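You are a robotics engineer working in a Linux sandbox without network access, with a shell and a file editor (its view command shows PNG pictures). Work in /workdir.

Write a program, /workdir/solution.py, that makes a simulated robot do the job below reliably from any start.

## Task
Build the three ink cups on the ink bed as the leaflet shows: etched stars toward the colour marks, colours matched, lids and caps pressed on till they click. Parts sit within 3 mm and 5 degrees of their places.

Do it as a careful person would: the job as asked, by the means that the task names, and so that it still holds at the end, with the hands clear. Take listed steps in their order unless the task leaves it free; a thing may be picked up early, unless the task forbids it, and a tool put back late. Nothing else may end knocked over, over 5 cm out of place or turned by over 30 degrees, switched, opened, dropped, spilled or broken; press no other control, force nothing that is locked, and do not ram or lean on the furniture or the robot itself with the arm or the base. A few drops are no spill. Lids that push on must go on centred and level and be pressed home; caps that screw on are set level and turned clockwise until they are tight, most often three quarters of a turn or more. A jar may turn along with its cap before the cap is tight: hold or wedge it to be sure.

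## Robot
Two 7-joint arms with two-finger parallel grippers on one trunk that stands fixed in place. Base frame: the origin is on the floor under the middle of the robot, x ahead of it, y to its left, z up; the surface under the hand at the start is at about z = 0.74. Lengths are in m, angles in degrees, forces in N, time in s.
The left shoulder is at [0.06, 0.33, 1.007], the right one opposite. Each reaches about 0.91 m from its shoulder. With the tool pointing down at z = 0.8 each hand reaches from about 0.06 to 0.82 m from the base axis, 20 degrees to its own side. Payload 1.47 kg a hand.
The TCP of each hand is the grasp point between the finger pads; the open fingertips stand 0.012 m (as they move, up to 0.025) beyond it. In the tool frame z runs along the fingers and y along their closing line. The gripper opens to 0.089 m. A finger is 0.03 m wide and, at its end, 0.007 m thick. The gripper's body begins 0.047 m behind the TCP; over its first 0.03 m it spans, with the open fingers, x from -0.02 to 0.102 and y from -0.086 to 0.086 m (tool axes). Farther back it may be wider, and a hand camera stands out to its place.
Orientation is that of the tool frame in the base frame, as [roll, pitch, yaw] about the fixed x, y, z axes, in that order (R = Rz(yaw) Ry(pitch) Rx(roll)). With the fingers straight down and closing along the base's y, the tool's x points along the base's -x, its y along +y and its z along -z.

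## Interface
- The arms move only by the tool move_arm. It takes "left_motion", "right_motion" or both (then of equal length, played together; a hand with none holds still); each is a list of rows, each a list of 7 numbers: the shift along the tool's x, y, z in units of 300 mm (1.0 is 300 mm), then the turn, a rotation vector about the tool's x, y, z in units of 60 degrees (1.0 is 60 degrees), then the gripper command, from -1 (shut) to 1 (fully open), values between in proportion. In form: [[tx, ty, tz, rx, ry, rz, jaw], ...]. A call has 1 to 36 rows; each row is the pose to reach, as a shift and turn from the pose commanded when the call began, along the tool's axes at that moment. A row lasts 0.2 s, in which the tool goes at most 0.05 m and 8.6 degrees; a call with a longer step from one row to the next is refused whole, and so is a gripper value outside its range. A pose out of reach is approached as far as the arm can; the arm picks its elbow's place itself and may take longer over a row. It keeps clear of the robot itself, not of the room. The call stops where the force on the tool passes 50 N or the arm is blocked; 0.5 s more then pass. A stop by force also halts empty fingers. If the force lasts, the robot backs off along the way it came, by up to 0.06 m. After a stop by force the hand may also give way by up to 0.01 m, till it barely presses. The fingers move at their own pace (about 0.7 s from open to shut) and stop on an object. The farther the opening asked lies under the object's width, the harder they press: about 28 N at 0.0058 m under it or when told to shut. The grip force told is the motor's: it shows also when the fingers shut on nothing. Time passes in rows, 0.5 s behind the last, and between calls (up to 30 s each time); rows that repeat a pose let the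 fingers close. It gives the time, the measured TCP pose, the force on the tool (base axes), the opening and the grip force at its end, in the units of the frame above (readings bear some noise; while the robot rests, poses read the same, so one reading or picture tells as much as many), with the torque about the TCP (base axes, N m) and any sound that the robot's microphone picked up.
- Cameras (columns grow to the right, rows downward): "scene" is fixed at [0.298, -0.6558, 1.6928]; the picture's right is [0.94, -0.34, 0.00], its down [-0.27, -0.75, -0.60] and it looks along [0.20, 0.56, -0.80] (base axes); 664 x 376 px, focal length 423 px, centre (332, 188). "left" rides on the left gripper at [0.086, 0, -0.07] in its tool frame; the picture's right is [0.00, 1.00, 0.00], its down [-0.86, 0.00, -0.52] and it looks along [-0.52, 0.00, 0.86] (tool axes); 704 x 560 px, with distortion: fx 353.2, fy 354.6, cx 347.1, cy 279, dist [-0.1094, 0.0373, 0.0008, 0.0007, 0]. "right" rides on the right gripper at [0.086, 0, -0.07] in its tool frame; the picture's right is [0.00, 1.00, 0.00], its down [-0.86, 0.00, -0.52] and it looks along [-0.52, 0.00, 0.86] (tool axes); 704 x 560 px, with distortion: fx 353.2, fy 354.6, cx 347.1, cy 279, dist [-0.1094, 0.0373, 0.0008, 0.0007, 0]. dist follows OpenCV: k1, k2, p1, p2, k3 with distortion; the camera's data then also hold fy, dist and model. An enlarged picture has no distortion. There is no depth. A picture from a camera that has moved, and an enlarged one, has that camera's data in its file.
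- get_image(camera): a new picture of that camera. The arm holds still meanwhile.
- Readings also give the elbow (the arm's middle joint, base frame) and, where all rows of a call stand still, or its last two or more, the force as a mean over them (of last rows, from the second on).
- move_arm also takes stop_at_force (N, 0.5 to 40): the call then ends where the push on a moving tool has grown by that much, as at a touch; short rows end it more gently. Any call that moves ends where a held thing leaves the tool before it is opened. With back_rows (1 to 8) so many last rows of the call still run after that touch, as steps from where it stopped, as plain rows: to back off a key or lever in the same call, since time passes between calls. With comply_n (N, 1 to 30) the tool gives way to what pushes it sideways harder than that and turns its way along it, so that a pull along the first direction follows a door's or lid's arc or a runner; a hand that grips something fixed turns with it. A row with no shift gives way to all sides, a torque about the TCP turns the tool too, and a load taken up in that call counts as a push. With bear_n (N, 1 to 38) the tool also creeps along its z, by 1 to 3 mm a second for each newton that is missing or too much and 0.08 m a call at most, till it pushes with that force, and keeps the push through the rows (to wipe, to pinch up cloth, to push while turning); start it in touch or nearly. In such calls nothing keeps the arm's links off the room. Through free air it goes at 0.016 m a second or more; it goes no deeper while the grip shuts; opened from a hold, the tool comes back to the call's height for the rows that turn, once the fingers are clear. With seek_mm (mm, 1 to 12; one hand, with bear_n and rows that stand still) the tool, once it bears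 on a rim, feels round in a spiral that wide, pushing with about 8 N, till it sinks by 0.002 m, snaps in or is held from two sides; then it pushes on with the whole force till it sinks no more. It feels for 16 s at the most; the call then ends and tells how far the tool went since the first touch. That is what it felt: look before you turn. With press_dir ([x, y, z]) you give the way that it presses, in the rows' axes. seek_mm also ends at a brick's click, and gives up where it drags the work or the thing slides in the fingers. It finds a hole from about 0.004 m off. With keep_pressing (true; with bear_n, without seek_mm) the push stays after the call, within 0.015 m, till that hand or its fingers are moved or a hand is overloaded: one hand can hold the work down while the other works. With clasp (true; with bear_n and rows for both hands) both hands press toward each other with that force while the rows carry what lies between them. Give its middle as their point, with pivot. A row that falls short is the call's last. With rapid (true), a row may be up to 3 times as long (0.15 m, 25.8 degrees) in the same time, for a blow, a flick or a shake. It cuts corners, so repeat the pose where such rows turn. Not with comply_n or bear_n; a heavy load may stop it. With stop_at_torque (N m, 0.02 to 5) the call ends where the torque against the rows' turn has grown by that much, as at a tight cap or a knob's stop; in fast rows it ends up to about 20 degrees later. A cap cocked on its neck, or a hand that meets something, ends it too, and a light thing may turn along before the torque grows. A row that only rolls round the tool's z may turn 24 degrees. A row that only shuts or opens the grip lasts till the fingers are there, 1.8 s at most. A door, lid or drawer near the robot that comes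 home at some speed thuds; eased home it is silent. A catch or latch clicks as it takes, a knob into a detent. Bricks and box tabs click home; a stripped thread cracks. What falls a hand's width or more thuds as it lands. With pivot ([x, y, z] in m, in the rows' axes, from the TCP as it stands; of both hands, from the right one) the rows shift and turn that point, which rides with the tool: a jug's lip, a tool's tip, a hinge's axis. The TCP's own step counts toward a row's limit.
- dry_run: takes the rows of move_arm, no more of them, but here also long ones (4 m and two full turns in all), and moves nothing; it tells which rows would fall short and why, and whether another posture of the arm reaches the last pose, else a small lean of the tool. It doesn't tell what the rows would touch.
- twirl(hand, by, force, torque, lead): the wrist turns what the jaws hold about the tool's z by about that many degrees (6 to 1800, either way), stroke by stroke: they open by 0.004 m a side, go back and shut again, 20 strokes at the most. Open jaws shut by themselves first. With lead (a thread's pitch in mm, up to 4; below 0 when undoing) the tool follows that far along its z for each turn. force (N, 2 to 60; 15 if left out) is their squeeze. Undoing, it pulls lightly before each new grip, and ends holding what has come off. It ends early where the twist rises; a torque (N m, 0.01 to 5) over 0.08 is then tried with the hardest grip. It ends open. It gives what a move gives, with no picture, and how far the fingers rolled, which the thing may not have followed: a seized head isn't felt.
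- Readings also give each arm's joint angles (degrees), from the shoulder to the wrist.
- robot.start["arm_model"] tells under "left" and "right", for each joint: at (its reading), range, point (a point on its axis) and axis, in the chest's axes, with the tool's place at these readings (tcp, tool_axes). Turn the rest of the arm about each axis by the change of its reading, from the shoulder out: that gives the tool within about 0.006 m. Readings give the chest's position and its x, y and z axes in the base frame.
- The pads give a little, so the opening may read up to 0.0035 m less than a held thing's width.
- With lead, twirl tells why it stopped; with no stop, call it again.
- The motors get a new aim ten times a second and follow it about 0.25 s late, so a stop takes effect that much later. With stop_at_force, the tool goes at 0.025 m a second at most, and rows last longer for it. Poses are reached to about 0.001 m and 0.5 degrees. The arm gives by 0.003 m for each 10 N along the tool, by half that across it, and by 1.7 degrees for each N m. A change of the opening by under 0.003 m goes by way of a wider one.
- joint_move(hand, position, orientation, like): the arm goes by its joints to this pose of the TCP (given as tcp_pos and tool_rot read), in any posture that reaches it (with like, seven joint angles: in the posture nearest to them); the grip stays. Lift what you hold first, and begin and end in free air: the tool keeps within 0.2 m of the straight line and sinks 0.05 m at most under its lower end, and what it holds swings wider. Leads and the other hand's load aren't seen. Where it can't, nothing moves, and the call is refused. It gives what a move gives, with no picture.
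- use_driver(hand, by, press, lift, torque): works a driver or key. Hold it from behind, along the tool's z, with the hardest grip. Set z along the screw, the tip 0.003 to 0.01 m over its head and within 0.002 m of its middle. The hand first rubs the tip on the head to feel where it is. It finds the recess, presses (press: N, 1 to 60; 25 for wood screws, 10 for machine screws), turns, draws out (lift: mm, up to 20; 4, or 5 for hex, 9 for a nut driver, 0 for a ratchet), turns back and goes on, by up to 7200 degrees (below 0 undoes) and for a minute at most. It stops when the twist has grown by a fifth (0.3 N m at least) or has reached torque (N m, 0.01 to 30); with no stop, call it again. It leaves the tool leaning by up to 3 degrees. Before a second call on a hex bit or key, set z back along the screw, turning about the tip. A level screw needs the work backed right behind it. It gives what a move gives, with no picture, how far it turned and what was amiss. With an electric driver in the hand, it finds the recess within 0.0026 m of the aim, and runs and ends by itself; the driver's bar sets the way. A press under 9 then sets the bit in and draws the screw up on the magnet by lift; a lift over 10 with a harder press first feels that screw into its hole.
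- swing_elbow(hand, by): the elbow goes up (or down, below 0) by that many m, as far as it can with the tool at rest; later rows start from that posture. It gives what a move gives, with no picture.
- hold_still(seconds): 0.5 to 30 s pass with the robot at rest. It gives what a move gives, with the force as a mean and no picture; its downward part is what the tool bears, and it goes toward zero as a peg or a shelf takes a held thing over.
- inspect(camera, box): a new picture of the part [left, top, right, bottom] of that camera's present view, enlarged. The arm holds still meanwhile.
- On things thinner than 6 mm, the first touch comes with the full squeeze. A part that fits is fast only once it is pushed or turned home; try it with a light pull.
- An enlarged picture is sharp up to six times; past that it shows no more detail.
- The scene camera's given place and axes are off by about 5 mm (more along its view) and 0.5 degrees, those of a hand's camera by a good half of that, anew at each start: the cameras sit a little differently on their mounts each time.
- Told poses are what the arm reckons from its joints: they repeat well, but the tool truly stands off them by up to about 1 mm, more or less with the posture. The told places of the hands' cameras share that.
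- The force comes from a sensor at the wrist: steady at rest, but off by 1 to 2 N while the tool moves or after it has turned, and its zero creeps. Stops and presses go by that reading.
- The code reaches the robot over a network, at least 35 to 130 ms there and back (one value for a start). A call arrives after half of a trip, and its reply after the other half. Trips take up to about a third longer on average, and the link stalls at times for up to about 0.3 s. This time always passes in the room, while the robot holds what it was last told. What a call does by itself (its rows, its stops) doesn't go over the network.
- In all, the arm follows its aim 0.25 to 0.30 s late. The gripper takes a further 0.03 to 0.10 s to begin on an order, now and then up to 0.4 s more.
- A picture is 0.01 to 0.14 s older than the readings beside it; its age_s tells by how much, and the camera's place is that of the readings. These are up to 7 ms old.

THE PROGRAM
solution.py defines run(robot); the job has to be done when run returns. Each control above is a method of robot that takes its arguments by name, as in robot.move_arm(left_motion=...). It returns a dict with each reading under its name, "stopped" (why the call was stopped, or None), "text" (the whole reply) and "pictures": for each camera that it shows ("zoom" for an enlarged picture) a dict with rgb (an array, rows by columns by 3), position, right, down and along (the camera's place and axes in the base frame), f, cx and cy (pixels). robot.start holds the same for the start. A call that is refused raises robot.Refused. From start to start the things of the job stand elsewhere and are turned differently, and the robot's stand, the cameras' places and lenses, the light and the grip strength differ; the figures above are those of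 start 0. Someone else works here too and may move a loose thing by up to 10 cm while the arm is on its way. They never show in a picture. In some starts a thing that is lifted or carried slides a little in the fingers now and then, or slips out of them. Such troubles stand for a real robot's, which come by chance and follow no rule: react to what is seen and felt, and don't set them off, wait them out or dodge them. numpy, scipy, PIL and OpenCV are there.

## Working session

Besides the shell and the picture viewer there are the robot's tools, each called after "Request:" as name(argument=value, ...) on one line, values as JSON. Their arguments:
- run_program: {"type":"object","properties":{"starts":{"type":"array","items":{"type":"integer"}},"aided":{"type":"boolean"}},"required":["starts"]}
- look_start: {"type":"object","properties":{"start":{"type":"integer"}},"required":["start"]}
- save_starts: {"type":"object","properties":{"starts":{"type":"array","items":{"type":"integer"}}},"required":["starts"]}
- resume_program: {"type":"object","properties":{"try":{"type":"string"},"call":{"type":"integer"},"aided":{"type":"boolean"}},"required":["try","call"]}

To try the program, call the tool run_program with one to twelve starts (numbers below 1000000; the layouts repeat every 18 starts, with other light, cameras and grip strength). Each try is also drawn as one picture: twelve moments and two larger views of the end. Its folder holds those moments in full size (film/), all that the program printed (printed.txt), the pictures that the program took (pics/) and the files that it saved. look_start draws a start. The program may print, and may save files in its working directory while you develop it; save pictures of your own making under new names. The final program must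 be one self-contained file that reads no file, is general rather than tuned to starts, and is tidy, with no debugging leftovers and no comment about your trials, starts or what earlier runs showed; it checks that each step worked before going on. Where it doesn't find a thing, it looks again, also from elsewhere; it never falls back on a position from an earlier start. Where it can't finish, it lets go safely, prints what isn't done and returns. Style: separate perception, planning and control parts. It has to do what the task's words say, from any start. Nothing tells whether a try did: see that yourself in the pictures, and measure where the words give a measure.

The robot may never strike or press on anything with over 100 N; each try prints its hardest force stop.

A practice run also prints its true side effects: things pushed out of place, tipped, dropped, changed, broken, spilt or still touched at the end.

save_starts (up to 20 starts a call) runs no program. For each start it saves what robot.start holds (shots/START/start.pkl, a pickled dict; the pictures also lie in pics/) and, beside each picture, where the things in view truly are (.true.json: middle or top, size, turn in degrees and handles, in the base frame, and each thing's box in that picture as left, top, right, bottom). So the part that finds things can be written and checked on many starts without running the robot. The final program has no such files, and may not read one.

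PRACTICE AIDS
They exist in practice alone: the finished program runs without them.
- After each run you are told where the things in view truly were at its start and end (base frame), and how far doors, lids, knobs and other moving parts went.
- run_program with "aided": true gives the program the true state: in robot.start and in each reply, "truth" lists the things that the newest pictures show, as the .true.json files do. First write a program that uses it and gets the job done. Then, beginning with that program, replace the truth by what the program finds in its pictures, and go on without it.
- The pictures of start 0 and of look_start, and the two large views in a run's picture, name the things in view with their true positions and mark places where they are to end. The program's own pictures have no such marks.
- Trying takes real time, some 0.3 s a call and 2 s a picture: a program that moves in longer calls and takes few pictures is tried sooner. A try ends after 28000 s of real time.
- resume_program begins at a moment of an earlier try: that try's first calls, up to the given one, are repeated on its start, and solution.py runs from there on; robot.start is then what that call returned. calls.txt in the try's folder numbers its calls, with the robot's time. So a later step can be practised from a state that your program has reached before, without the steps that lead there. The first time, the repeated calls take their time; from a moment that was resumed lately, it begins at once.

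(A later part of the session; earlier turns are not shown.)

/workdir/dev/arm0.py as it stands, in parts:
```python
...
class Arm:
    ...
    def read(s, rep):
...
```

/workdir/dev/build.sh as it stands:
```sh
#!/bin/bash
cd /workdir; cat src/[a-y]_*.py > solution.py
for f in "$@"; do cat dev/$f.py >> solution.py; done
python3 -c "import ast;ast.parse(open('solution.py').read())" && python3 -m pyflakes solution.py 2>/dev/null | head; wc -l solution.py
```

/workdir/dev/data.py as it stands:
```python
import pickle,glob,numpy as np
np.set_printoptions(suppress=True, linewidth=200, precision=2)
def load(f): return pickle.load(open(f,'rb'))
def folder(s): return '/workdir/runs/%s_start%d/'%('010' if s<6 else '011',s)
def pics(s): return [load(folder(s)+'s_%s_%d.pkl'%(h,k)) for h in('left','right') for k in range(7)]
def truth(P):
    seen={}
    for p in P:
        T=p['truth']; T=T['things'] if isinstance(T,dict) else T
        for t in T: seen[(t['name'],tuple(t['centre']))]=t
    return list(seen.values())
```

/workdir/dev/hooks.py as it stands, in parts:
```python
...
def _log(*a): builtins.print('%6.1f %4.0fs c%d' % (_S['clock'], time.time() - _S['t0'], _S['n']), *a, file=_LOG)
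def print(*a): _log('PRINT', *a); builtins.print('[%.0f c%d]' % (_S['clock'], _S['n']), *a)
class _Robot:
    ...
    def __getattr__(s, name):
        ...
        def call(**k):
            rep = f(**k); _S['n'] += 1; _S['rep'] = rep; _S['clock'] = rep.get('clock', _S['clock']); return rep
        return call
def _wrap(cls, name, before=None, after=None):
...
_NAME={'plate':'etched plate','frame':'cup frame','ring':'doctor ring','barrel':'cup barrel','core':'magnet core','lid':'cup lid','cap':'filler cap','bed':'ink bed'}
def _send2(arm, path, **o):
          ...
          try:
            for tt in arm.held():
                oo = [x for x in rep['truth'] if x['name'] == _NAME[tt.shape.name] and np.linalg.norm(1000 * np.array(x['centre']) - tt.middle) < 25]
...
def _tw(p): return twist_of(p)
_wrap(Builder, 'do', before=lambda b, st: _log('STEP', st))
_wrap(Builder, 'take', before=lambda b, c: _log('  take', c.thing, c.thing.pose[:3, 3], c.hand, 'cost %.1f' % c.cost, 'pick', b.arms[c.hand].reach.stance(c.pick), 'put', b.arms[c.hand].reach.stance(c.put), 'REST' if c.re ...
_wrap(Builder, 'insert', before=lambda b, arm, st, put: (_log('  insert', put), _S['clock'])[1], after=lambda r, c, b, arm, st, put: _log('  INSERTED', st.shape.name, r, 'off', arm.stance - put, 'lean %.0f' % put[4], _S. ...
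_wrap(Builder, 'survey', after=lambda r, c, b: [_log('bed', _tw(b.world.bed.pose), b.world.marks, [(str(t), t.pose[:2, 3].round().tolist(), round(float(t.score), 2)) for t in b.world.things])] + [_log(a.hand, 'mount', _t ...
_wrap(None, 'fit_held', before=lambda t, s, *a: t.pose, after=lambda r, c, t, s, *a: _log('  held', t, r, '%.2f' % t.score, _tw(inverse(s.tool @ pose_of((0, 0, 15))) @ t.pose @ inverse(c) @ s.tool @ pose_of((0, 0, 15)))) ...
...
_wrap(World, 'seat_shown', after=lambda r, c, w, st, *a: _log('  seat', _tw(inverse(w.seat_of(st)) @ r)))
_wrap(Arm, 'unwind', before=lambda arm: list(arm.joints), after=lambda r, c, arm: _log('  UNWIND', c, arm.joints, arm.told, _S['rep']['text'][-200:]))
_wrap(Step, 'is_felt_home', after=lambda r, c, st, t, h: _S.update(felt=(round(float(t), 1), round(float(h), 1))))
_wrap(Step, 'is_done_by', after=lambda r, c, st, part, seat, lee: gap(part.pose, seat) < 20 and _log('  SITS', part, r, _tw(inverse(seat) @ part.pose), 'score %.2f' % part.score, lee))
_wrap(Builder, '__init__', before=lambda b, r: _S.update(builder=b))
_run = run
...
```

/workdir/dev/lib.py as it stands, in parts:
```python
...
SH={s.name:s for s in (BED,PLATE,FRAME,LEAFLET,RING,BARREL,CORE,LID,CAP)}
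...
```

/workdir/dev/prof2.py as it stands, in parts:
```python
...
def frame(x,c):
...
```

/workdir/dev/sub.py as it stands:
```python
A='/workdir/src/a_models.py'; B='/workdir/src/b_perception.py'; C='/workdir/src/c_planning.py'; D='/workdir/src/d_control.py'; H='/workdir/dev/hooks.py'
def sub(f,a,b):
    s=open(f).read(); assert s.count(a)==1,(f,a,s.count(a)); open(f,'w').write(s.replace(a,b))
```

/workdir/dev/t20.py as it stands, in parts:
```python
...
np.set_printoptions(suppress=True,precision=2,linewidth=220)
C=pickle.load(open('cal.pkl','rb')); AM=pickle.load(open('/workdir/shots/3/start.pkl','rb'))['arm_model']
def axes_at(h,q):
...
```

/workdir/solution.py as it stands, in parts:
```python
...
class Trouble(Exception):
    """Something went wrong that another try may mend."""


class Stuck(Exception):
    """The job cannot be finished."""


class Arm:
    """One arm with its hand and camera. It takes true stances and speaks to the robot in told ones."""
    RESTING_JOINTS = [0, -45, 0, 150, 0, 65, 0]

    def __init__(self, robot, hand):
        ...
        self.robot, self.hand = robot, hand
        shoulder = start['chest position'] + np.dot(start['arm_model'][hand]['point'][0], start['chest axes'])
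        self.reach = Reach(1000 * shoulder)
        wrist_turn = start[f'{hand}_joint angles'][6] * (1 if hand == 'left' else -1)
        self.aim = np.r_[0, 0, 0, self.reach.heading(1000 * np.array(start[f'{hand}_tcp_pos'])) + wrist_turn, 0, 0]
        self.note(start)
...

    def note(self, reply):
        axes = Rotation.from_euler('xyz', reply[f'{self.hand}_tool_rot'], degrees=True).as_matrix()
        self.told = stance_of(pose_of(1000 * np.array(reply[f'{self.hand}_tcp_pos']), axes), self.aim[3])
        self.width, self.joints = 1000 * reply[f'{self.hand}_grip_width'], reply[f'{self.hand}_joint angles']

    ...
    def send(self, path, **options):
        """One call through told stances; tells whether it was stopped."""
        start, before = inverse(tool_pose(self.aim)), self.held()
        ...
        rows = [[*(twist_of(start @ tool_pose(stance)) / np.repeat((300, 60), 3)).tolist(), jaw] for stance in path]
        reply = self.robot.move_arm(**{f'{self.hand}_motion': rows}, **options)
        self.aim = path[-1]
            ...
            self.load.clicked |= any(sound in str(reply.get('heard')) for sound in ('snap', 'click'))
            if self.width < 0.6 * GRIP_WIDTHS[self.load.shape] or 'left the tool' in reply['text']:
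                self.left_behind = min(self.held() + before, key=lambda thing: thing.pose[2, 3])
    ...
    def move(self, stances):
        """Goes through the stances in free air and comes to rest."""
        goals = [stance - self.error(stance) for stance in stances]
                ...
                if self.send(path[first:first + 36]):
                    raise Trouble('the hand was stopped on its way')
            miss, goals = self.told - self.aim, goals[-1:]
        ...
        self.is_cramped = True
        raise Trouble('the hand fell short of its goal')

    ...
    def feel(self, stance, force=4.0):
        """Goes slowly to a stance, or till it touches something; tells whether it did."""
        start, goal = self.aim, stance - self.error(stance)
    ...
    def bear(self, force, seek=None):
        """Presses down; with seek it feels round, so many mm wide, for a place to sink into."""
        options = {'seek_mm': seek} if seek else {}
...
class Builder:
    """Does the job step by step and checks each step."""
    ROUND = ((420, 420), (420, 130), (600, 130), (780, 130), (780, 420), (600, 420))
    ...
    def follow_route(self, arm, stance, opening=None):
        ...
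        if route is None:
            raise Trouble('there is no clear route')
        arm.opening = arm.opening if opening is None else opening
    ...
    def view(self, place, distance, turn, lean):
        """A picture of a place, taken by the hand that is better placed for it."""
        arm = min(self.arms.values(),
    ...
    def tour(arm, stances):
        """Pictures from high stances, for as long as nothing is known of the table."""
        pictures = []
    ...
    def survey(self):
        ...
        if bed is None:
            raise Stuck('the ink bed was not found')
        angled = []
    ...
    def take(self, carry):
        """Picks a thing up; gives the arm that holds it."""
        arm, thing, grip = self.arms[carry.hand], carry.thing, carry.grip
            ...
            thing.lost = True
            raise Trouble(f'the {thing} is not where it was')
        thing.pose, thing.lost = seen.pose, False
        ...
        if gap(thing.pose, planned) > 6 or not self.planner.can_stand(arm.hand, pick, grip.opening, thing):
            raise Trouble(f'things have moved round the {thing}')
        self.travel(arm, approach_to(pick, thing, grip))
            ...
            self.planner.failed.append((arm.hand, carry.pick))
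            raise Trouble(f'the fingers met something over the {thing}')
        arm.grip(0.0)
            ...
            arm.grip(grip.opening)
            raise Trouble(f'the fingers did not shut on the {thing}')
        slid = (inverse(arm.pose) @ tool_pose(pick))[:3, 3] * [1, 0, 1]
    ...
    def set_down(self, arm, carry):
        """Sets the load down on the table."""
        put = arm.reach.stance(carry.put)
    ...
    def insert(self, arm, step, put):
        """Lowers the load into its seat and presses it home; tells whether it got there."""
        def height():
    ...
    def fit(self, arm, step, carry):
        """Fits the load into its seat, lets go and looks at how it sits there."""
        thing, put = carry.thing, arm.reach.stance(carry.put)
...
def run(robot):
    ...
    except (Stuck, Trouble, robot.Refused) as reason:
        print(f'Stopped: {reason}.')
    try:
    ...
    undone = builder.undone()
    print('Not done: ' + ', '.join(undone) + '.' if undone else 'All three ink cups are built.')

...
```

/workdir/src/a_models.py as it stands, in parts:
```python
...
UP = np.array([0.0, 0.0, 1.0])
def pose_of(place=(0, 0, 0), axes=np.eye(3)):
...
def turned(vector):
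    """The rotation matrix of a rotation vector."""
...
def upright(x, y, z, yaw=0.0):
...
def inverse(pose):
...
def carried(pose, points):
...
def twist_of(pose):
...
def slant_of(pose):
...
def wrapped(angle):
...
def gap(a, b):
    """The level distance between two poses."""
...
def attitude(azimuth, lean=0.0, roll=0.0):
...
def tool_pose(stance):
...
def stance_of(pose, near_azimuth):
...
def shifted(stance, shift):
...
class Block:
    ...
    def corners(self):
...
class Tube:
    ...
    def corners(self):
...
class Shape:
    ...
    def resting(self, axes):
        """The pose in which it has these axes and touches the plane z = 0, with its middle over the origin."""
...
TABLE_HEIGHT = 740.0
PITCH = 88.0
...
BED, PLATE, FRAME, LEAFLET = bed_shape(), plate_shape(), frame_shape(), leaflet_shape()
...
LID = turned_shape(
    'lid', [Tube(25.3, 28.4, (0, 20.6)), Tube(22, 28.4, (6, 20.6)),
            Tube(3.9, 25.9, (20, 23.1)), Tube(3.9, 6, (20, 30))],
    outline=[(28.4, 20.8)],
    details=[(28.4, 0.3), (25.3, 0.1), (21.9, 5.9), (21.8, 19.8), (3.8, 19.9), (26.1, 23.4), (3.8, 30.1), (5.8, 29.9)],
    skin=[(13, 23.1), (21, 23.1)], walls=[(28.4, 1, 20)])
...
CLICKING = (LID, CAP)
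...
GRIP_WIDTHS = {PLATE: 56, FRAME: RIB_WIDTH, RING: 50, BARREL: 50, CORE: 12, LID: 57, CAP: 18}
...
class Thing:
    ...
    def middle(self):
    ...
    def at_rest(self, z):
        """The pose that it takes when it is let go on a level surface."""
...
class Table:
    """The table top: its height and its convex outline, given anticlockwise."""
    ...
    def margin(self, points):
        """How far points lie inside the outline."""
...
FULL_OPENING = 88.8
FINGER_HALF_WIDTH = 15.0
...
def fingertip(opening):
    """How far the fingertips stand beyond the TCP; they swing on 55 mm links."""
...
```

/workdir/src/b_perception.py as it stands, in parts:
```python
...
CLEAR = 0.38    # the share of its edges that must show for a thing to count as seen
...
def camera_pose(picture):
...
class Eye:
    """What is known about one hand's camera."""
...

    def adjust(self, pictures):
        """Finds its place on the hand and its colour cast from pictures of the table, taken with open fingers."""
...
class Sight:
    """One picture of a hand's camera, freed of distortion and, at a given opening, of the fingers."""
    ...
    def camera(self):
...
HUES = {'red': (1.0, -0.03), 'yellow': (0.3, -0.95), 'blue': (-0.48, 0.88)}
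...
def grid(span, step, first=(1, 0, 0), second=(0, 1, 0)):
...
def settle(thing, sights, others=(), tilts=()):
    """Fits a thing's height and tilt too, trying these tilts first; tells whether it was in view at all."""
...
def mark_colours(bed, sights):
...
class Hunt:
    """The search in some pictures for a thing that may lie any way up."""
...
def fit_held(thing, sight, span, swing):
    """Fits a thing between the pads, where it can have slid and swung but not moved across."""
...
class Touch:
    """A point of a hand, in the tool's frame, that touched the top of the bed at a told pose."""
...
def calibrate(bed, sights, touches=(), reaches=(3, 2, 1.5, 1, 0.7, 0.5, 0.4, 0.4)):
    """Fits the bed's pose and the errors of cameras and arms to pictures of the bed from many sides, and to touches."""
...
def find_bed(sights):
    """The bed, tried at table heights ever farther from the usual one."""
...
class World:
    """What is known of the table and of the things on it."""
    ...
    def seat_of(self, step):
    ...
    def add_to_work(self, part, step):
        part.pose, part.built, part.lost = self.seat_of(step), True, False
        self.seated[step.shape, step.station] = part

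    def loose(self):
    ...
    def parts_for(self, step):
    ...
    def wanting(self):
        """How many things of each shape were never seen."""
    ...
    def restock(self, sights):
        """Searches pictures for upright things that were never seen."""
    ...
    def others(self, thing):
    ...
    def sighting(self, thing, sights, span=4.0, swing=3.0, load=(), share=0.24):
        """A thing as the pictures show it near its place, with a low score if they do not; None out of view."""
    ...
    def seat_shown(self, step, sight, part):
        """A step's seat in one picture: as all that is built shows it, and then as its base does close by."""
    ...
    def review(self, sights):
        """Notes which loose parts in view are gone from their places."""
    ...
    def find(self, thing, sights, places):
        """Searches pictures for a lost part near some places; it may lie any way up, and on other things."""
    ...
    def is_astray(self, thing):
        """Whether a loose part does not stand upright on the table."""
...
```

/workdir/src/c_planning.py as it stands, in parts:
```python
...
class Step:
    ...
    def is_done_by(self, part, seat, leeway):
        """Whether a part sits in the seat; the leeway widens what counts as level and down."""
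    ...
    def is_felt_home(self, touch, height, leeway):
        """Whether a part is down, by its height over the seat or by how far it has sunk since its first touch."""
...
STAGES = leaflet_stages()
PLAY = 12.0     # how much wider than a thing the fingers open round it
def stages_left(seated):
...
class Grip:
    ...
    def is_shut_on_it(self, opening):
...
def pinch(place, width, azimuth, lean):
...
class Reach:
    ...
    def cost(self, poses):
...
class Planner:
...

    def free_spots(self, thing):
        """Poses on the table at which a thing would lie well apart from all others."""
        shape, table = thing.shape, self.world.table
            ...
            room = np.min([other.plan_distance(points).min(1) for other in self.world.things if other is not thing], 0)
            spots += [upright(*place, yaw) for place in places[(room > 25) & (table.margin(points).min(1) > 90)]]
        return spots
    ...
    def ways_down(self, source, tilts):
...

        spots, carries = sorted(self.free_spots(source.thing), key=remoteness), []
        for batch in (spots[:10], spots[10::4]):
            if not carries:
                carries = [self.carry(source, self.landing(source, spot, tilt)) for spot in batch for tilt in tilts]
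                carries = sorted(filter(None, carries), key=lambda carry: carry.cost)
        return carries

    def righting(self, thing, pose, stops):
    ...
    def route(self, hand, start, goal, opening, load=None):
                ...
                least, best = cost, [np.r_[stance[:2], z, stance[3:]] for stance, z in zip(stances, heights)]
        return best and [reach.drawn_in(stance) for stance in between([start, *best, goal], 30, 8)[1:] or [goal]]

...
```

```bash
cd /workdir; cat > src/d_control.py <<'EOF'


# ============================================================================
# Control
# ============================================================================

class Trouble(Exception):
    """Something went wrong that another try may mend."""


class Cramped(Trouble):
    """The arm's joints kept it from a stance."""


class Stuck(Exception):
    """The job cannot be finished."""


class Arm:
    """One arm with its hand and camera. It takes true stances and speaks to the robot in told ones."""

    def __init__(self, robot, hand):
        start = robot.start
        self.robot, self.hand, self.side = robot, hand, 1 if hand == 'left' else -1
        shoulder = start['chest position'] + np.dot(start['arm_model'][hand]['point'][0], start['chest axes'])
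        self.reach = Reach(1000 * shoulder)
        wrist_turn = self.side * start[f'{hand}_joint angles'][6]
        self.aim = np.r_[0, 0, 0, self.reach.heading(1000 * np.array(start[f'{hand}_tcp_pos'])) + wrist_turn, 0, 0]
        self.note(start)
        self.aim = self.told            # the told stance that the robot was last sent to
        self.is_cramped = False         # whether its joints have kept it from a stance
        self.opening = FULL_OPENING     # what the fingers were last told
        self.load = None                # what they hold, with its pose in the tool's frame
        self.dropped = None             # what has slipped out of them, with its pose where that was
        self.eye = Eye(inverse(tool_pose(self.told)) @ camera_pose(start['pictures'][hand]))

    def note(self, reply):
        axes = Rotation.from_euler('xyz', reply[f'{self.hand}_tool_rot'], degrees=True).as_matrix()
        self.told = stance_of(pose_of(1000 * np.array(reply[f'{self.hand}_tcp_pos']), axes), self.aim[3])
        self.width, self.joints = 1000 * reply[f'{self.hand}_grip_width'], reply[f'{self.hand}_joint angles']
        self.force = np.linalg.norm(reply[f'{self.hand}_contact_force'])

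    def error(self, stance):
        return np.r_[self.eye.offset + attitude(*stance[3:]) @ self.eye.shift, 0, 0, 0]

    @property
    def stance(self):
        return self.told + self.error(self.told)

    @property
    def pose(self):
        return tool_pose(self.stance)

    @property
    def held(self):
        """What the hand holds, with its pose in the base frame."""
        return replace(self.load, pose=self.pose @ self.load.pose)

    @property
    def is_wound_up(self):
        """Whether the arm is far from a plain posture, in which alone its told poses have been calibrated."""
        return self.is_cramped or abs(self.joints[2]) > 95 or abs(self.joints[4]) > 120 or self.joints[5] < 5

    def send(self, path, **options):
        """One call through told stances; tells whether it was stopped."""
        start, jaw = self.aim, float(np.clip(2 * self.opening / FULL_OPENING - 1, -1, 1))
        rows = [[*(twist_of(inverse(tool_pose(start)) @ tool_pose(stance)) / np.repeat((300, 60), 3)).tolist(), jaw]
                for stance in path]
        reply = self.robot.move_arm(**{f'{self.hand}_motion': rows}, **options)
        self.aim = path[-1]
        self.note(reply)
        if reply['stopped'] or 'bear_n' in options:
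            self.aim = self.told
        if self.load is not None:
            self.load.clicked |= any(sound in str(reply.get('heard')) for sound in ('snap', 'click'))
            if self.width < 0.6 * GRIP_WIDTHS[self.load.shape] or 'left the tool' in reply['text']:
                path = np.array([start, *path])
                earlier = path[max(np.abs(path - self.told).sum(1).argmin() - 2, 0)]
                self.dropped = replace(self.load, pose=tool_pose(earlier + self.error(earlier)) @ self.load.pose)
                self.load = None
                raise Trouble(f'the {self.dropped} slipped out of the fingers')
        return bool(reply['stopped'])

    def move(self, stances):
        """Goes through the stances in free air and comes to rest."""
        goals = [stance - self.error(stance) for stance in stances]
        for _ in range(3):
            path = between([self.aim] + goals, 48, 8.4)[1:] + goals[-1:]
            for first in range(0, len(path), 36):
                if self.send(path[first:first + 36]) or self.force > 12:
                    self.aim = self.told
                    raise Trouble('the hand was stopped on its way')
            miss, goals = self.told - self.aim, goals[-1:]
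            if np.abs(miss).max() < 3:
                self.aim = self.aim + miss * np.repeat((0.5, 0.3), 3)
                return
            self.aim = self.told
            if np.abs(miss).max() > 25:
                break
        self.is_cramped = True
        raise Cramped('the hand fell short of its goal')

    def swing(self, stance):
        """Goes by its joints to a high stance, in a plain posture; tells whether it could."""
        goal, heading = stance - self.error(stance), self.reach.heading(stance)
        plain = [-self.side * heading, 0, 0, 120, 0, 60, self.side * wrapped(stance[3] - heading)]
        orientation = Rotation.from_matrix(attitude(*goal[3:])).as_euler('xyz', degrees=True)
        try:
            reply = self.robot.joint_move(hand=self.hand, position=(goal[:3] / 1000).tolist(),
                                          orientation=orientation.tolist(), like=[float(angle) for angle in plain])
        except self.robot.Refused:
            return False
        self.aim, self.is_cramped = goal, False
        self.note(reply)
        if reply['stopped']:
            self.aim = self.told
        return not reply['stopped']

    def feel(self, stance, force=4.0):
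        """Goes slowly to a stance, or till it touches something; tells whether it did."""
        start, goal = self.aim, stance - self.error(stance)
        touched = self.send(between([start, goal], 3, 2)[1:37] or [goal], stop_at_force=force)
        if touched:
            way = (goal - start)[:3]
            self.aim = start + (goal - start) * ((self.told - start)[:3] @ way) / (way @ way)
        return touched

    def bear(self, force, seek=None):
        """Presses down; with seek it feels round, so many mm wide, for a place to sink into."""
        options = {'seek_mm': seek} if seek else {}
        self.send([self.aim] * (3 if seek else 8), bear_n=force,
                  press_dir=(-UP @ attitude(*self.aim[3:])).tolist(), **options)

    def grip(self, opening):
        self.opening = opening
        self.send([self.aim])

    def release(self, opening):
        """Lets the load go; gives it with its pose in the base frame."""
        thing, self.load = self.held, None
        self.grip(opening)
        return thing

    def picture(self):
        return self.robot.get_image(camera=self.hand)['pictures'][self.hand]

    def look(self):
        sight = Sight(self.picture(), self.eye, self.width)
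        self.told = stance_of(sight.told_tool, self.aim[3])
        return sight


class Builder:
    """Does the job step by step and checks each step."""
    ROUND = ((420, 420), (420, 130), (600, 130), (780, 130), (780, 420), (600, 420))
    TRIES = 20                  # carries that may go by without a step done

    def __init__(self, robot):
        self.arms = {hand: Arm(robot, hand) for hand in ('left', 'right')}
        self.world = self.planner = None
        self.working = None     # the arm that is not parked
        self.carry = None       # the carry that was begun last
        self.botched = set()    # steps whose part felt as if it were home and was not

    # Moving about

    def go(self, arm, stance, opening=None):
        """Takes the working arm to a stance by a clear route."""
        widest = arm.width if arm.load else max(arm.width, opening or 0)
        if opening is not None and arm.load is None and self.planner.spare_room(arm.hand, arm.stance, widest) < 0:
            self.go(arm, self.planner.lookout(arm.hand, arm.stance, arm.width))
        route = self.planner.route(arm.hand, arm.stance, stance, widest, arm.load)
        if route is None:
            raise Trouble('there is no clear route')
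        arm.opening = arm.opening if opening is None else opening
        arm.move(route)

    def travel(self, arm, stance, opening):
        """Takes an empty hand to a stance, in a plain posture and with the other one parked."""
        if self.working is not arm or arm.is_wound_up:
            self.park()
            self.working = arm
            arm.swing(self.planner.entry(arm.hand, stance))
        self.go(arm, stance, opening)

    def park(self):
        arm = self.working
        if arm is not None:
            try:
                self.go(arm, np.r_[arm.reach.parking[:3], arm.stance[3:]] if arm.is_cramped else arm.reach.parking)
            except Cramped:
                if arm.stance[2] < Planner.HIGH:
                    raise
            if arm.is_wound_up and not arm.swing(arm.reach.parking):
                arm.move([arm.reach.parking])
        self.working = None

    def view(self, place, distance, turn, lean):
        """A picture of a place, taken by the hand that is better placed for it."""
        arm = min(self.arms.values(), key=lambda arm: arm.reach.distance(place) - 120 * (arm is self.working))
        stance = viewpoint(place, arm.reach.heading(place) + turn, lean, distance)
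        stance = arm.reach.nearer(stance, min(arm.reach.distance(stance) - 330, 0))
        self.travel(arm, self.planner.first_clear(arm.hand, stance, FULL_OPENING), FULL_OPENING)
        return arm.look()

    # Finding things

    @staticmethod
    def tour(arm, stances):
        """Pictures from high stances, for as long as nothing is known of the table."""
        pictures = []
        for stance in map(arm.reach.drawn_in, [*stances, arm.reach.parking]):
            if not arm.swing(stance):
                arm.move([arm.reach.drawn_in(stance) for stance in between([arm.stance, stance], 48, 8.4)])
            if len(pictures) < len(stances):
                pictures.append(arm.picture())
        return pictures

    def touch_bed(self, arm):
        """Sets the shut fingertips on the floor of the bed's nearest pocket."""
        place, leans = carried(self.world.bed.pose, (0, arm.side * PITCH, 0)), np.arange(0, 51, 10)
        poses = np.array([pinch(place, 0, arm.reach.heading(place), lean) for lean in leans])
        stance = arm.reach.stance(poses[np.argmin(arm.reach.cost(poses) + (leans / 25) ** 2)])
        if not self.planner.can_stand(arm.hand, shifted(stance, UP), 0):
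            return []
        self.travel(arm, shifted(stance, 20 * UP), 0.0)
        arm.feel(shifted(stance, -5 * UP), 3.0)
        arm.bear(3)
        if np.abs(arm.stance - stance).max() > 4:
            return []
        point = np.array([-FINGER_HALF_WIDTH if stance[4] > 5 else 0, 0, fingertip(0)])
        return [Touch(arm.eye, tool_pose(arm.told), point)]

    def survey(self):
        """Looks the table over, calibrates the cameras and hands on the bed and takes stock."""
        def overhead(x, y):
            return viewpoint(np.array([x, y, TABLE_HEIGHT]), 0, 31, 320)

        def sights_from(arm, stances):
            return [Sight(picture, arm.eye, FULL_OPENING) for picture in self.tour(arm, stances)]

        arms, sights, angled = self.arms.values(), [], []
        for arm in arms:
            arm.move([arm.reach.parking])
        for arm in arms:
            pictures = self.tour(arm, [overhead(x, arm.side * y) for x, y in self.ROUND])
            arm.eye.adjust(pictures)
            sights += [Sight(picture, arm.eye, FULL_OPENING) for picture in pictures]
        bed = find_bed(sights)
        if bed is None:
            for arm in arms:
                sights += sights_from(arm, [viewpoint(np.array([x, 0, TABLE_HEIGHT]), 0, 25, 400) for x in (500, 700)])
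            bed = find_bed(sights)
        if bed is None:
            raise Stuck('the ink bed was not found')
        for arm in arms:
            end, wing = carried(bed.pose, (0, arm.side * 50, 0)), bed.pose[1, 3] + arm.side * 450
            stances = [overhead(x, wing) for x in (450, 720) if arm.side * wing > 500]
            stances += [viewpoint(end, arm.side * turn, lean, 240) for turn, lean in ((60, 8), (-20, 8), (-100, 15))]
            views = sights_from(arm, stances)
            sights, angled = sights + views[:-3], angled + views[-3:]
        self.map_out(bed, sights, angled, [])
        self.map_out(bed, sights, angled, [touch for arm in arms for touch in self.touch_bed(arm)])
        if self.world.wanting() or set(self.world.marks) != set(HUES):
            self.look_everywhere()

    def map_out(self, bed, sights, angled, touches):
        calibrate(bed, sights + angled, touches)
        self.world = World(bed, sights)
        self.planner = Planner({hand: arm.reach for hand, arm in self.arms.items()}, self.world)

    def look_everywhere(self):
        """Looks the whole table over again, from other places than at first; gives the pictures."""
        world, sights = self.world, []
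        for side in (1, -1):
            for x, y in ((450, 500), (650, 500), (850, 400), (850, 130), (650, 170), (450, 170)):
                sights.append(self.view(np.array([x, world.bed.pose[1, 3] + side * y, world.table.z]), 340, 0, 25))
        world.review(sights)
        if not world.lost():
            world.restock(sights)
        world.marks = [new or old for new, old in zip(mark_colours(world.bed, sights), world.marks)]
        return sights

    def search_near(self, thing, turns, distance):
        """Searches round the place where a thing was lost, for it and for others that are lost near there."""
        sights = [self.view(thing.middle, distance, turn, 10) for turn in turns]
        self.world.review(sights)
        for lost in self.world.lost():
            if gap(lost.pose, thing.pose) < 120:
                self.world.find(lost, sights, lost.middle + grid(2 * Hunt.TILE, 2 * Hunt.TILE))

    def search(self, thing):
        """Searches for a lost thing: close by, from other sides, and then all over the table."""
        for turns, distance in (((0, 80, -80), 250), ((130, 40, -40, -130), 210)):
            if thing.lost:
                self.search_near(thing, turns, distance)
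        if thing.lost:
            places = grid(900, 2 * Hunt.TILE) + self.world.bed.middle
            self.world.find(thing, self.look_everywhere(), places[self.world.table.margin(places) > -Hunt.TILE])
            if not thing.lost:
                thing.lost = True
                self.search_near(thing, (0, 80, -80), 250)
        if thing.lost:
            raise Stuck(f'the {thing} was not found again')

    # Handling parts

    def take(self, carry):
        """Picks a thing up; gives the arm that holds it."""
        arm, thing, grip = self.arms[carry.hand], carry.thing, carry.grip
        pick, planned = arm.reach.stance(carry.pick), thing.pose
        self.travel(arm, self.planner.lookout(arm.hand, np.r_[pick[:4], max(pick[4], -15), 0], grip.opening), grip.opening)
        sight = arm.look()
        self.world.review([sight])
        seen = self.world.sighting(thing, [sight])
        if seen is None or seen.score < CLEAR:
            thing.lost = True
            self.planner.failed.append((arm.hand, carry.pick))
            raise Trouble(f'the {thing} is not where it was')
        thing.pose, thing.lost = seen.pose, False
        pick = stance_of(thing.pose @ inverse(planned) @ carry.pick, pick[3])
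        if self.world.lost() or not self.planner.can_stand(arm.hand, pick, grip.opening, thing):
            raise Trouble(f'things have moved round the {thing}')
        self.planner.failed.append((arm.hand, carry.pick))      # till it has worked
        self.go(arm, approach_to(pick, thing, grip))
        arm.feel(shifted(pick, -grip.sink * UP))
        if arm.stance[2] - pick[2] > 3:
            thing.lost = True
            raise Trouble(f'the fingers met something over the {thing}')
        arm.grip(0.0)
        if not grip.is_shut_on_it(arm.width):
            thing.lost = True
            arm.grip(grip.opening)
            raise Trouble(f'the fingers did not shut on the {thing}')
        self.planner.failed.pop()
        slid = (inverse(arm.pose) @ tool_pose(pick))[:3, 3] * [1, 0, 1]
        arm.load = replace(thing, pose=pose_of(slid) @ inverse(grip.hold), clicked=False)
        self.world.things.remove(thing)
        return arm

    def look_with_load(self, arm, stance):
        """Carries the load to a stance and measures how it is held; gives the picture."""
        self.go(arm, stance)
        sight = arm.look()
        for span, swing in ((6, 9), (max(16, arm.load.shape.radius / 2), 45)):
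            held = arm.held
            if fit_held(held, sight, span, swing):
                arm.load.pose = inverse(arm.pose) @ held.pose
                break
        return sight

    def set_down(self, arm, carry):
        """Sets the load down on the table."""
        put, table = arm.reach.stance(carry.put), self.world.table
        self.look_with_load(arm, self.planner.first_clear(arm.hand, put, arm.width, arm.load))
        put = stance_to_hold(arm.load, carry.goal.pose, put)
        if not self.planner.can_stand(arm.hand, shifted(put, 3 * UP), carry.grip.opening):
            raise Trouble(f'the {arm.load} sits badly in the fingers')
        self.go(arm, shifted(put, 12 * UP))
        arm.feel(shifted(put, -4 * UP))
        thing = arm.release(carry.grip.opening)
        thing.pose, thing.lost = thing.at_rest(table.z), self.world.is_astray(thing)
        self.world.things.append(thing)

    def insert(self, arm, step, put, leeway):
        """Lowers the load into its seat and presses it home; tells whether it got there."""
        def height():
            return (arm.held.pose - tool_pose(put) @ arm.load.pose)[2, 3]

        def is_home():
            return arm.load.clicked if step.shape in CLICKING else step.is_felt_home(touch, height(), leeway)

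        self.go(arm, shifted(put, (step.lead + 10) * UP))
        if not arm.feel(shifted(put, (step.catch + 2.5) * UP)):
            arm.feel(shifted(put, (put - arm.stance)[:3] * [1, 1, 0] - 3 * UP))
        touch = height()
        if touch > step.catch + 3.5:
            return False
        for force, seek in ((5, None), (7, 3), (7, 4)):
            if not is_home() or step in self.botched and seek != 4:
                arm.bear(force, seek)
        if step.shape in CLICKING:
            for force in (12, 18, 25)[:3 if step.shape is LID else 2]:
                if not is_home() and height() < step.catch - 1.5 + leeway:
                    arm.bear(force)
        if is_home() and height() > 1.3:
            arm.bear(5)
        return is_home()

    def fit(self, arm, carry):
        """Fits the load into its seat, lets go and looks at how it sits there."""
        step, put, opening = carry.step, arm.reach.stance(carry.put), carry.grip.opening
        for leeway in (0, 0.4, 0.8, 1.2):
            sight = self.look_with_load(arm, self.planner.lookout(arm.hand, put, arm.width, arm.load))
            seat = self.world.seat_shown(step, sight, arm.held)
            put = stance_to_hold(arm.load, seat, put)
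            if not self.planner.can_stand(arm.hand, put, opening):
                raise Trouble(f'the {arm.load} sits badly in the fingers')
            if self.insert(arm, step, put, leeway):
                break
        else:
            self.planner.failed.append((arm.hand, carry.put))
            raise Trouble(f'the {arm.load} did not go home')
        thing = replace(arm.release(opening), pose=seat, lost=True)
        self.world.things.append(thing)
        self.go(arm, self.planner.lookout(arm.hand, arm.stance, opening))
        sights = [arm.look()]
        seen = self.world.sighting(thing, sights, 2.0, 1.0)
        if seen is not None and settle(seen, sights, self.world.others(thing)) and seen.score > CLEAR:
            if step.is_done_by(seen, seat, 2.0):
                return self.world.add_to_work(thing, step)
        self.botched.add(step)
        raise Trouble(f'the {thing} does not look seated')

    def empty_hand(self):
        """Sets down what a hand still holds after some trouble, and notes what it has dropped."""
        arm = self.working
        if arm is not None and arm.load is not None:
            hold = inverse(arm.load.pose)
            carry = self.planner.way_out(arm.hand, arm.held, replace(self.carry.grip, hold=hold))
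            if carry is None:
                raise Stuck(f'there is no room to set the {arm.load} down')
            self.set_down(arm, carry)
        if arm is not None and arm.dropped is not None:
            self.world.things.append(replace(arm.dropped, lost=True))
            arm.dropped = None

    def advance(self, stages):
        """Puts right what has gone wrong and makes the next carry."""
        world = self.world
        self.empty_hand()
        while world.lost():
            self.search(world.lost()[0])
        for step in stages[0]:
            for part in world.parts_for(step):
                if step.is_done_by(part, world.seat_of(step), 1.0):
                    return world.add_to_work(part, step)
        if not all(map(world.parts_for, stages[0])):
            self.look_everywhere()
            if not world.lost() and not all(map(world.parts_for, stages[0])):
                raise Stuck(f'a {stages[0][0].shape.name} is missing')
            return
        self.carry = self.planner.next_carry(stages)
        if self.carry is None:
            raise Stuck(f'no hand can bring {self.planner.next_step(stages[0])}')
        finish = self.set_down if self.carry.step is None else self.fit
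        finish(self.take(self.carry), self.carry)

    def build(self):
        self.survey()
        while stages_left(self.world.seated):
            done = len(self.world.seated)
            for _ in range(self.TRIES):
                try:
                    self.advance(stages_left(self.world.seated))
                except Trouble as trouble:
                    print(f'Trying again: {trouble}.')
                if len(self.world.seated) > done:
                    break
            else:
                raise Stuck('too many tries have failed')

    def withdraw(self):
        """Leaves both hands empty and clear of the work."""
        arm = self.working
        for _ in range(3):
            try:
                self.empty_hand()
                return self.park()
            except (Trouble, Stuck):
                if arm.load is not None:
                    arm.feel(shifted(arm.stance, -100 * UP))
                    self.world.things.append(arm.release(min(arm.width + PLAY, FULL_OPENING)))

    def undone(self):
        return [str(step) for stage in stages_left(self.world.seated if self.world else ()) for step in stage]


def run(robot):
    builder = Builder(robot)
    for task in builder.build, builder.withdraw:
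        try:
            task()
        except (Stuck, Trouble, robot.Refused) as reason:
            print(f'Stopped: {reason}.')
    undone = builder.undone()
    print('Not done: ' + ', '.join(undone) + '.' if undone else 'All three ink cups are built.')
EOF
cd dev; cat > /tmp/ed3.py <<'EOF'
from sub import *
sub(C,"between([start, *best, goal], 30, 8)[1:] or [goal]]","between([start, *best, goal], stride, 8)[1:] or [goal]]")
sub(C,'''    def free_spots(self, thing):
        """Poses on the table at which a thing would lie well apart from all others."""''','''    def free_spots(self, thing, apart=25):
        """Poses on the table at which a thing would lie so far apart from all others."""''')
sub(C,"places[(room > 25) &","places[(room > apart) &")
sub(C,'''        spots, carries = sorted(self.free_spots(source.thing), key=remoteness), []
        for batch in (spots[:10], spots[10::4]):
            if not carries:
                carries = [self.carry(source, self.landing(source, spot, tilt)) for spot in batch for tilt in tilts]
                carries = sorted(filter(None, carries), key=lambda carry: carry.cost)
        return carries
''','''        for apart, choice in ((60, np.s_[:10]), (25, np.s_[:120:4])):
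            spots = sorted(self.free_spots(source.thing, apart), key=remoteness)[choice]
            carries = [self.carry(source, self.landing(source, spot, tilt)) for spot in spots for tilt in tilts]
            if any(carries):
                break
        return sorted(filter(None, carries), key=lambda carry: carry.cost)
''')
sub(B,"self.seated[step.shape, step.station] = part","self.seated[step.key] = part")
s=open(H).read()
s=s.replace("for tt in arm.held():","for tt in [arm.held] if arm.load else []:")
s=s.replace("_wrap(Builder, 'do', before=lambda b, st: _log('STEP', st))\n","")
s=s.replace("'REST' if c.rest is not None else ''))","c.step or 'REST', 'slant %.0f -> %.0f' % (slant_of(c.thing.pose), slant_of(c.goal.pose)), 'w%.0f' % c.grip.width))")
s=s.replace("before=lambda b, arm, st, put: (_log('  insert', put)","before=lambda b, arm, st, put, lee: (_log('  insert', put)").replace("after=lambda r, c, b, arm, st, put: _log('  INSERTED'","after=lambda r, c, b, arm, st, put, lee: _log('  INSERTED'")
s=s.replace("_wrap(Arm, 'unwind', before=lambda arm: list(arm.joints), after=lambda r, c, arm: _log('  UNWIND', c, arm.joints, arm.told, _S['rep']['text'][-200:]))","_wrap(Arm, 'swing', before=lambda arm, st: (np.round(arm.joints).astype(int), _S['clock']), after=lambda r, c, arm, st: _log('    SWING', arm.hand[0], r, st, 'dev', arm.stance - st, c[0], 'q', np.round(arm.joints).astype(int), 'dt%.1f' % (_S['clock'] - c[1]), '' if r else _S.get('refused')))")
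s=s.replace("after=lambda r, c, st, t, h: _S.update","after=lambda r, c, st, t, h, lee: _S.update")
s=s.replace("            rep = f(**k); _S['n'] += 1;","            try: rep = f(**k)\n            except s.Refused as e: _S['refused'] = str(e)[:200]; raise\n            _S['n'] += 1;")
s=s.replace("_tw(a.eye.mount @ inverse(a.eye.told_mount))","_tw(a.eye.swivel @ a.eye.mount @ inverse(a.eye.told_mount))")
s=s.replace("_wrap(Builder, '__init__'","""def _truth(name): return [(np.round(1000 * np.array(x['centre'])).astype(int).tolist(), x.get('tilt')) for x in _S['rep'].get('truth') or [] if x['name'] == _NAME[name]]
_wrap(World, 'find', before=lambda w, t, *a: (t.middle, time.time()), after=lambda r, c, w, t, *a: _log('  FIND', t, 'from', c[0], 'LOST' if t.lost else 'at %s slant %.0f score %.2f' % (t.middle, slant_of(t.pose), _S['hunt'].score), '%.0fs' % (time.time() - c[1]), _truth(t.shape.name)))
_wrap(Hunt, 'best', after=lambda r, c, *a: _S.update(hunt=r))
_wrap(Planner, 'next_carry', before=lambda *a: time.time(), after=lambda r, c, *a: _log('PLAN %.1fs' % (time.time() - c)))
_wrap(Builder, 'touch_bed', after=lambda r, c, b, arm: _log('  TOUCH', [round(float(t.height - b.world.bed.pose[2, 3]), 2) for t in r]))
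_wrap(Builder, '__init__'""")
open(H,'w').write(s)
EOF
PYTHONPATH=. python3 /tmp/ed3.py; ./build.sh hooks; cat rel3.py | head -30; cat t10.py | head -40
```

```text
2272 solution.py
from rel import *
STEPS=[st for stage in leaflet_steps() for st in stage]
def nominal(things,d):
    w=world_of(things,d); w.seated={(BED,None):w.bed}
    for st in STEPS:
        if st.base_key not in w.seated: continue
        seat=w.seat_of(st)
        for t in things:
            if t.built and t.shape is st.shape and gap(t.pose,seat)<15: w.add_to_work(t,st)
    return w
def one(run):
    out=[]; L=open(rundir(run)+'/log.txt').read().split('\n'); done=set()
    for i,l in enumerate(L):
        if '  insert [' not in l: continue
        n=[int(x.split()[-1]) for x in L[:i] if 'picture' in x][-1]
        s,load,things,d=P(run,n); w=nominal(things,d)
        if not fit_held(load,s,6,9): continue
        st=min([st for st in STEPS if st.shape is load.shape and st.base_key in w.seated],key=lambda st:gap(w.seat_of(st),load.pose))
        if st in done: continue
        done.add(st)
        th=true_of(load,d); b=w.seated[st.base_key]
        tb=np.r_[np.round(w.bed.pose[:2,3]/50)*50,756]-b.pose[:3,3]+b.middle if b.shape is BED else true_of(b,d)
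        if th is None or tb is None: continue
        t0=time.time(); seat=w.seat_shown(st,s,load); dt=time.time()-t0
        A=turned(stance_of(s.tool,0)[3]*UP); sh=(seat-w.seat_of(st))[:3,3]
        e=((load.middle-b.middle-sh)-(th-tb))@A; e0=((load.middle-b.middle)-(th-tb))@A
        out.append((load.shape.name,run[-2:],{'shown':e,'blind':e0},n,dt))
    return out
if __name__=='__main__':
    runs=[r.split('/')[-1] for p in sys.argv[1:] for r in sorted(glob.glob('/workdir/runs/%s*'%p))]
from t8 import *
class W: pass
def sim(s,verbose=True):
    w=W(); w.table,w.things=world(s); w.bed=w.things[0]; w.bed.built=True
    pl=Planner({'left':Reach(np.array([60,330,1007.])),'right':Reach(np.array([60,-330,1007.]))},w)
    done={}; out=[]
    for stage in leaflet_steps():
        for st in sorted(stage,key=lambda st:-(st.station or 0) if stage[0].shape in (PLATE,RING,BARREL) else (st.station or 0)):
            base=w.bed if st.base is BED else done[st.base,None if st.base is FRAME else st.station]
            seat=base.pose@upright(*st.place); col=['red','blue','yellow'][st.station or 0]
            t0=time.time()
            C=[t for t in w.things if t.shape is st.shape and not t.built and t.colour in (None,col)]
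            opts=[(pl.plan(t,seat),t) for t in C]; opts=[o for o in opts if o[0]]
            if not opts: out.append('%s:FAIL%s'%(st.shape.name,[t.pose[:2,3].round() for t in C])); t=C[0]
            else:
                c,t=min(opts,key=lambda o:o[0].cost); txt=st.shape.name[:2]+':'
                for k in range(3):
                    a=pl.reaches[c.hand].stance(c.pick); txt+='%s%d'%(c.hand[0],round(a[4]))+('r%d'%round(a[5]) if abs(a[5])>1 else '')
                    if c.rest is None: break
                    txt+='>'; t.pose=c.rest; c0=c; c=pl.plan(t,seat)
                out.append(txt+'(%.0f)'%c.cost+('[%.0fs]'%(time.time()-t0) if time.time()-t0>5 else ''))
            t.pose=seat; t.built=True; done[st.shape,st.station]=t
    print(s,' '.join(out),flush=True)
for s in map(int,sys.argv[1:]): sim(s)
```

```bash
cd /workdir/dev; grep -n "def world" -A8 t8.py; cat > t29.py <<'EOF'
from lib import *
import t8
from multiprocessing import Pool
np.set_printoptions(suppress=True,precision=0,linewidth=200)
def make(s):
    table,things=t8.world(s); w=World.__new__(World); w.table=Table(table.z,table.outline)
    w.things=[Thing(SH[t.shape.name],t.pose,t.colour) for t in things]; w.bed=w.things[0]; w.bed.built=True
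    w.marks=['red','blue','yellow']; w.seated={(BED,None):w.bed}; w.stayed=set()
    return w,Planner({'left':Reach(np.array([60,330,1007.])),'right':Reach(np.array([60,-330,1007.]))},w)
def do(w,pl,c):
    r=pl.reaches[c.hand]; a=r.stance(c.pick); b=r.stance(c.put); w.things.remove(c.thing); load=replace(c.thing,pose=inverse(c.grip.hold))
    t0=time.time(); goal=pl.lookout(c.hand,b,c.grip.width,load) if c.step else pl.first_clear(c.hand,b,c.grip.width,load)
    route=pl.route(c.hand,a,goal,c.grip.width,load); dt=time.time()-t0
    txt='%s%s%d'%(c.thing.shape.name[:2],c.hand[0].upper(),round(a[4]))+('' if c.step else '>%d'%round(b[4]))+('(%.0f)'%c.cost if c.cost>15 else '')
    if route is None: txt+='NOROUTE'
    else:
        z=np.array([q[2] for q in route])-a[2]; txt+='/%d:%d'%(len(route),np.median(z))+('[r%.0fs]'%dt if dt>2 else '')
    t=c.goal; w.things.append(t)
    if c.step: w.add_to_work(t,c.step)
    else: t.pose=t.at_rest(w.table.z)
    return txt,t
def sim(s):
    w,pl=make(s); out=[]
    while stages_left(w.seated) and len(out)<40:
        t0=time.time(); c=pl.next_carry(stages_left(w.seated)); dt=time.time()-t0
        if c is None: out.append('FAIL'); break
        out.append(do(w,pl,c)[0]+('[%.0fs]'%dt if dt>4 else ''))
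    return '%d (%d) '%(s,len(out))+' '.join(out)
if __name__=='__main__':
    for s in Pool(2).imap(sim,map(int,sys.argv[1:])): print(s,flush=True)
EOF
OMP_NUM_THREADS=1 timeout 560 python3 t29.py 0 1 2 3 4 5 2>&1 | tail -20
```

```text
3:def world(s):
4-    d=load('/workdir/dev/world%d.pkl'%s); return Table(*d['table']),[Thing(SH[n],p,c) for n,p,c in d['things']]
5-def plan_view(table,things,title=''):
6-    k=0.45; im=np.full((int(900*k),int(1700*k),3),40,np.uint8)
7-    def px(p): p=np.asarray(p); return np.c_[(850-p[:,1])*k,(1100-p[:,0])*k].round().astype(np.int32)
8-    cv2.fillPoly(im,[px(table.outline)],(120,100,90))
9-    col={'red':(0,0,255),'blue':(255,80,0),'yellow':(0,220,255)}
10-    for t in things:
11-        c=col.get(t.colour) or {'plate':(200,200,200),'ring':(255,255,255),'core':(130,150,170),'cap':(0,0,0),'bed':(30,30,30),'frame':(170,220,170),'leaflet':(220,240,240)}[t.shape.name]
0 (20) plR0/20:37 plL0/27:47 plL0/30:45 frR10/28:62[r3s] riL10/25:50 riL20/17:61 riL50>50/10:14 riL0/17:55 baL10/22:53 baL0/15:53 baL10/11:62 coL0/11:84 coL10/17:36 coR0/22:25 liR10/25:40 liR10/30:24 liR0/20:54 caL10/29:28 caR10/28:32 caR0/22:54
1 (21) plR0/17:56 plL10/18:37 plL50>50/10:17 plL0/25:38 frR20>20(17)/22:68[r2s] frL30/25:66[r3s] riL20/20:45 riL10/25:30 riL10/24:17 baL28/20:49 baL10/26:38 baL20/17:42 coL10/17:41 coR10/19:41 coR10/20:26 liR20/28:18 liR10/25:40 liR10/27:31 caR20/27:33 caR10/20:65 caR10/27:19
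2 (22) plR0/21:37 plL10/19:37 plL0/23:24 frR10/13:74 riL0>0/11:14 riR0/22:45 riL10/18:61 riL35/26:28 baL0>0/11:14 baR0/24:45 baL10/30:36 baL28/20:36 coR0/13:64 coR0/23:29 coR0/14:72 liR0/28:41[r2s] liR0/17:63 liR0/24:33 caR10/29:54 caR0/30:12 caR42>42/10:12 caR0/14:108
3 (21) plL0/17:37 plL0/24:30 plL0/31:17 frL10/12:74 riL0/15:45 riL0/18:50 riL42>42/20:14 riL0/12:55 baL10/24:14 baL0/21:14 baL10/22:20 coL10/25:33 coR10/19:57 coR10/18:24 liL0/28:33 liR20/19:61 liL0/19:62 caR0>0/11:12 caL0/25:26 caR10/31:28 caR10/26:27
4 (20) plL0>0/4:17 plR0/23:53 plL10/29:33 plL0/24:29 frR0/13:76 riR0/19:45 riL10/21:43 riL20/23:30 baL28/23:19 baL20/29:28 baR0/13:53 coR0/18:42 coR0/21:34 coR0/28:24 liR0/29:44 liR0/17:74 liR0/21:60 caR10/28:28 caR0/32:27 caR0/25:33
5 (20) plR10/25:42 plL10/31:37 plL0/21:33 frR10/11:74 riL0>0/9:14 riR0/22:45 riL10/19:60 riL10/28:54 baR0/16:51 baL10/23:43 baL10/23:23 coR0/16:47 coR0/26:28 coR0/22:16 liR10/25:14 liR0/15:89 liR0/22:44 caR0/24:41 caR0/25:57 caR0/13:106
```

```bash
cd /workdir/dev; cat > t30.py <<'EOF'
from t29 import *
def sim(a):
    seed,name,tilt=a; rng=np.random.default_rng(seed); w,pl=make(seed%18); shape=SH[name]
    for stage in STAGES:
        if stage[0].shape is shape: break
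        for st in stage: w.add_to_work(w.parts_for(st)[0],st)
    t=[t for t in w.things if t.shape is shape][0]
    while True:
        t.pose=upright(rng.uniform(400,800),w.bed.pose[1,3]+rng.uniform(-350,350),w.table.z,rng.uniform(0,360))@shape.resting(turned((0,tilt,0)))
        if min(o.distance(carried(t.pose,shape.surface)).min() for o in w.others(t))>0: break
    near=min(o.distance(carried(t.pose,shape.surface)).min() for o in w.others(t))
    out=['%s %d at %s near %.0f:'%(name,tilt,t.middle[:2],near)]
    for k in range(5):
        if not any(w.is_astray(t) for t in w.loose()): break
        t0=time.time(); c=pl.next_carry(stages_left(w.seated)); dt=time.time()-t0
        if c is None or c.step: out.append('FAIL [%.0fs]'%dt); break
        s0=slant_of(c.thing.pose); txt,t=do(w,pl,c); out.append(txt+' s%.0f>%.0f drop%.0f c%.0f [%.0fs]'%(s0,slant_of(c.goal.pose),c.goal.corners[:,2].min()-w.table.z,c.cost,dt))
    return ' '.join(out)
if __name__=='__main__':
    n=int(sys.argv[1]); cases=[(100*k+i,x.split(':')[0],int(x.split(':')[1])) for k,x in enumerate(sys.argv[2:]) for i in range(n)]
    for s in Pool(2).imap(sim,cases): print(s,flush=True)
EOF
OMP_NUM_THREADS=1 timeout 570 python3 t30.py 3 ring:90 barrel:90 barrel:180 core:78 core:180 lid:90 lid:161 cap:90 cap:180 plate:180 2>&1 | tail -40
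```

```text
ring 90 at [407. 219.] near 114: riL-40>32/22:18 s90>18 drop0 c6 [2s]
ring 90 at [605. 315.] near 81: riL-40>32/18:18 s90>18 drop0 c6 [2s]
ring 90 at [ 505. -241.] near 45: riR-20>52/29:17 s90>18 drop0 c6 [1s]
barrel 90 at [417. 332.] near 208: baL-30>60/34:20 s90>0 drop0 c6 [2s]
barrel 90 at [777. -98.] near 35: baR-30>60/29:44 s90>0 drop0 c7 [2s]
barrel 90 at [464.  61.] near 78: baL-40>50/18:21 s90>0 drop0 c4 [1s]
barrel 180 at [ 548. -199.] near 1: baL0>0/11:14 s0>0 drop0 c5 [30s] FAIL [30s]
barrel 180 at [796. 126.] near 56: FAIL [31s]
barrel 180 at [ 539. -140.] near 7: FAIL [32s]
core 78 at [501. 178.] near 53: coL-18>60/25:43 s78>0 drop-0 c7 [3s]
core 78 at [ 560. -210.] near 1: coR63>-15/21:49 s78>0 drop0 c4 [2s]
core 78 at [ 623. -216.] near 0: coR-8>70/32:39 s78>0 drop0 c8 [1s]
core 180 at [480. -22.] near 68: coR0>0/7:15 s0>0 drop0 c0 [96s] coR0>0/3:14 s0>0 drop0 c0 [101s] coR0>0/1:14 s0>0 drop0 c0 [96s] coR0>0/1:14 s0>0 drop0 c0 [105s] coR0>0/1:14 s0>0 drop0 c0 [96s]
core 180 at [742. 187.] near 104: caR0>0/3:12 s0>0 drop0 c0 [48s] liR0>0/4:14 s0>0 drop0 c0 [51s] coR0>0/2:14 s0>0 drop0 c0 [103s] coR0>0/2:14 s0>0 drop0 c0 [98s] coR0>0/1:14 s0>0 drop0 c0 [105s]
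```

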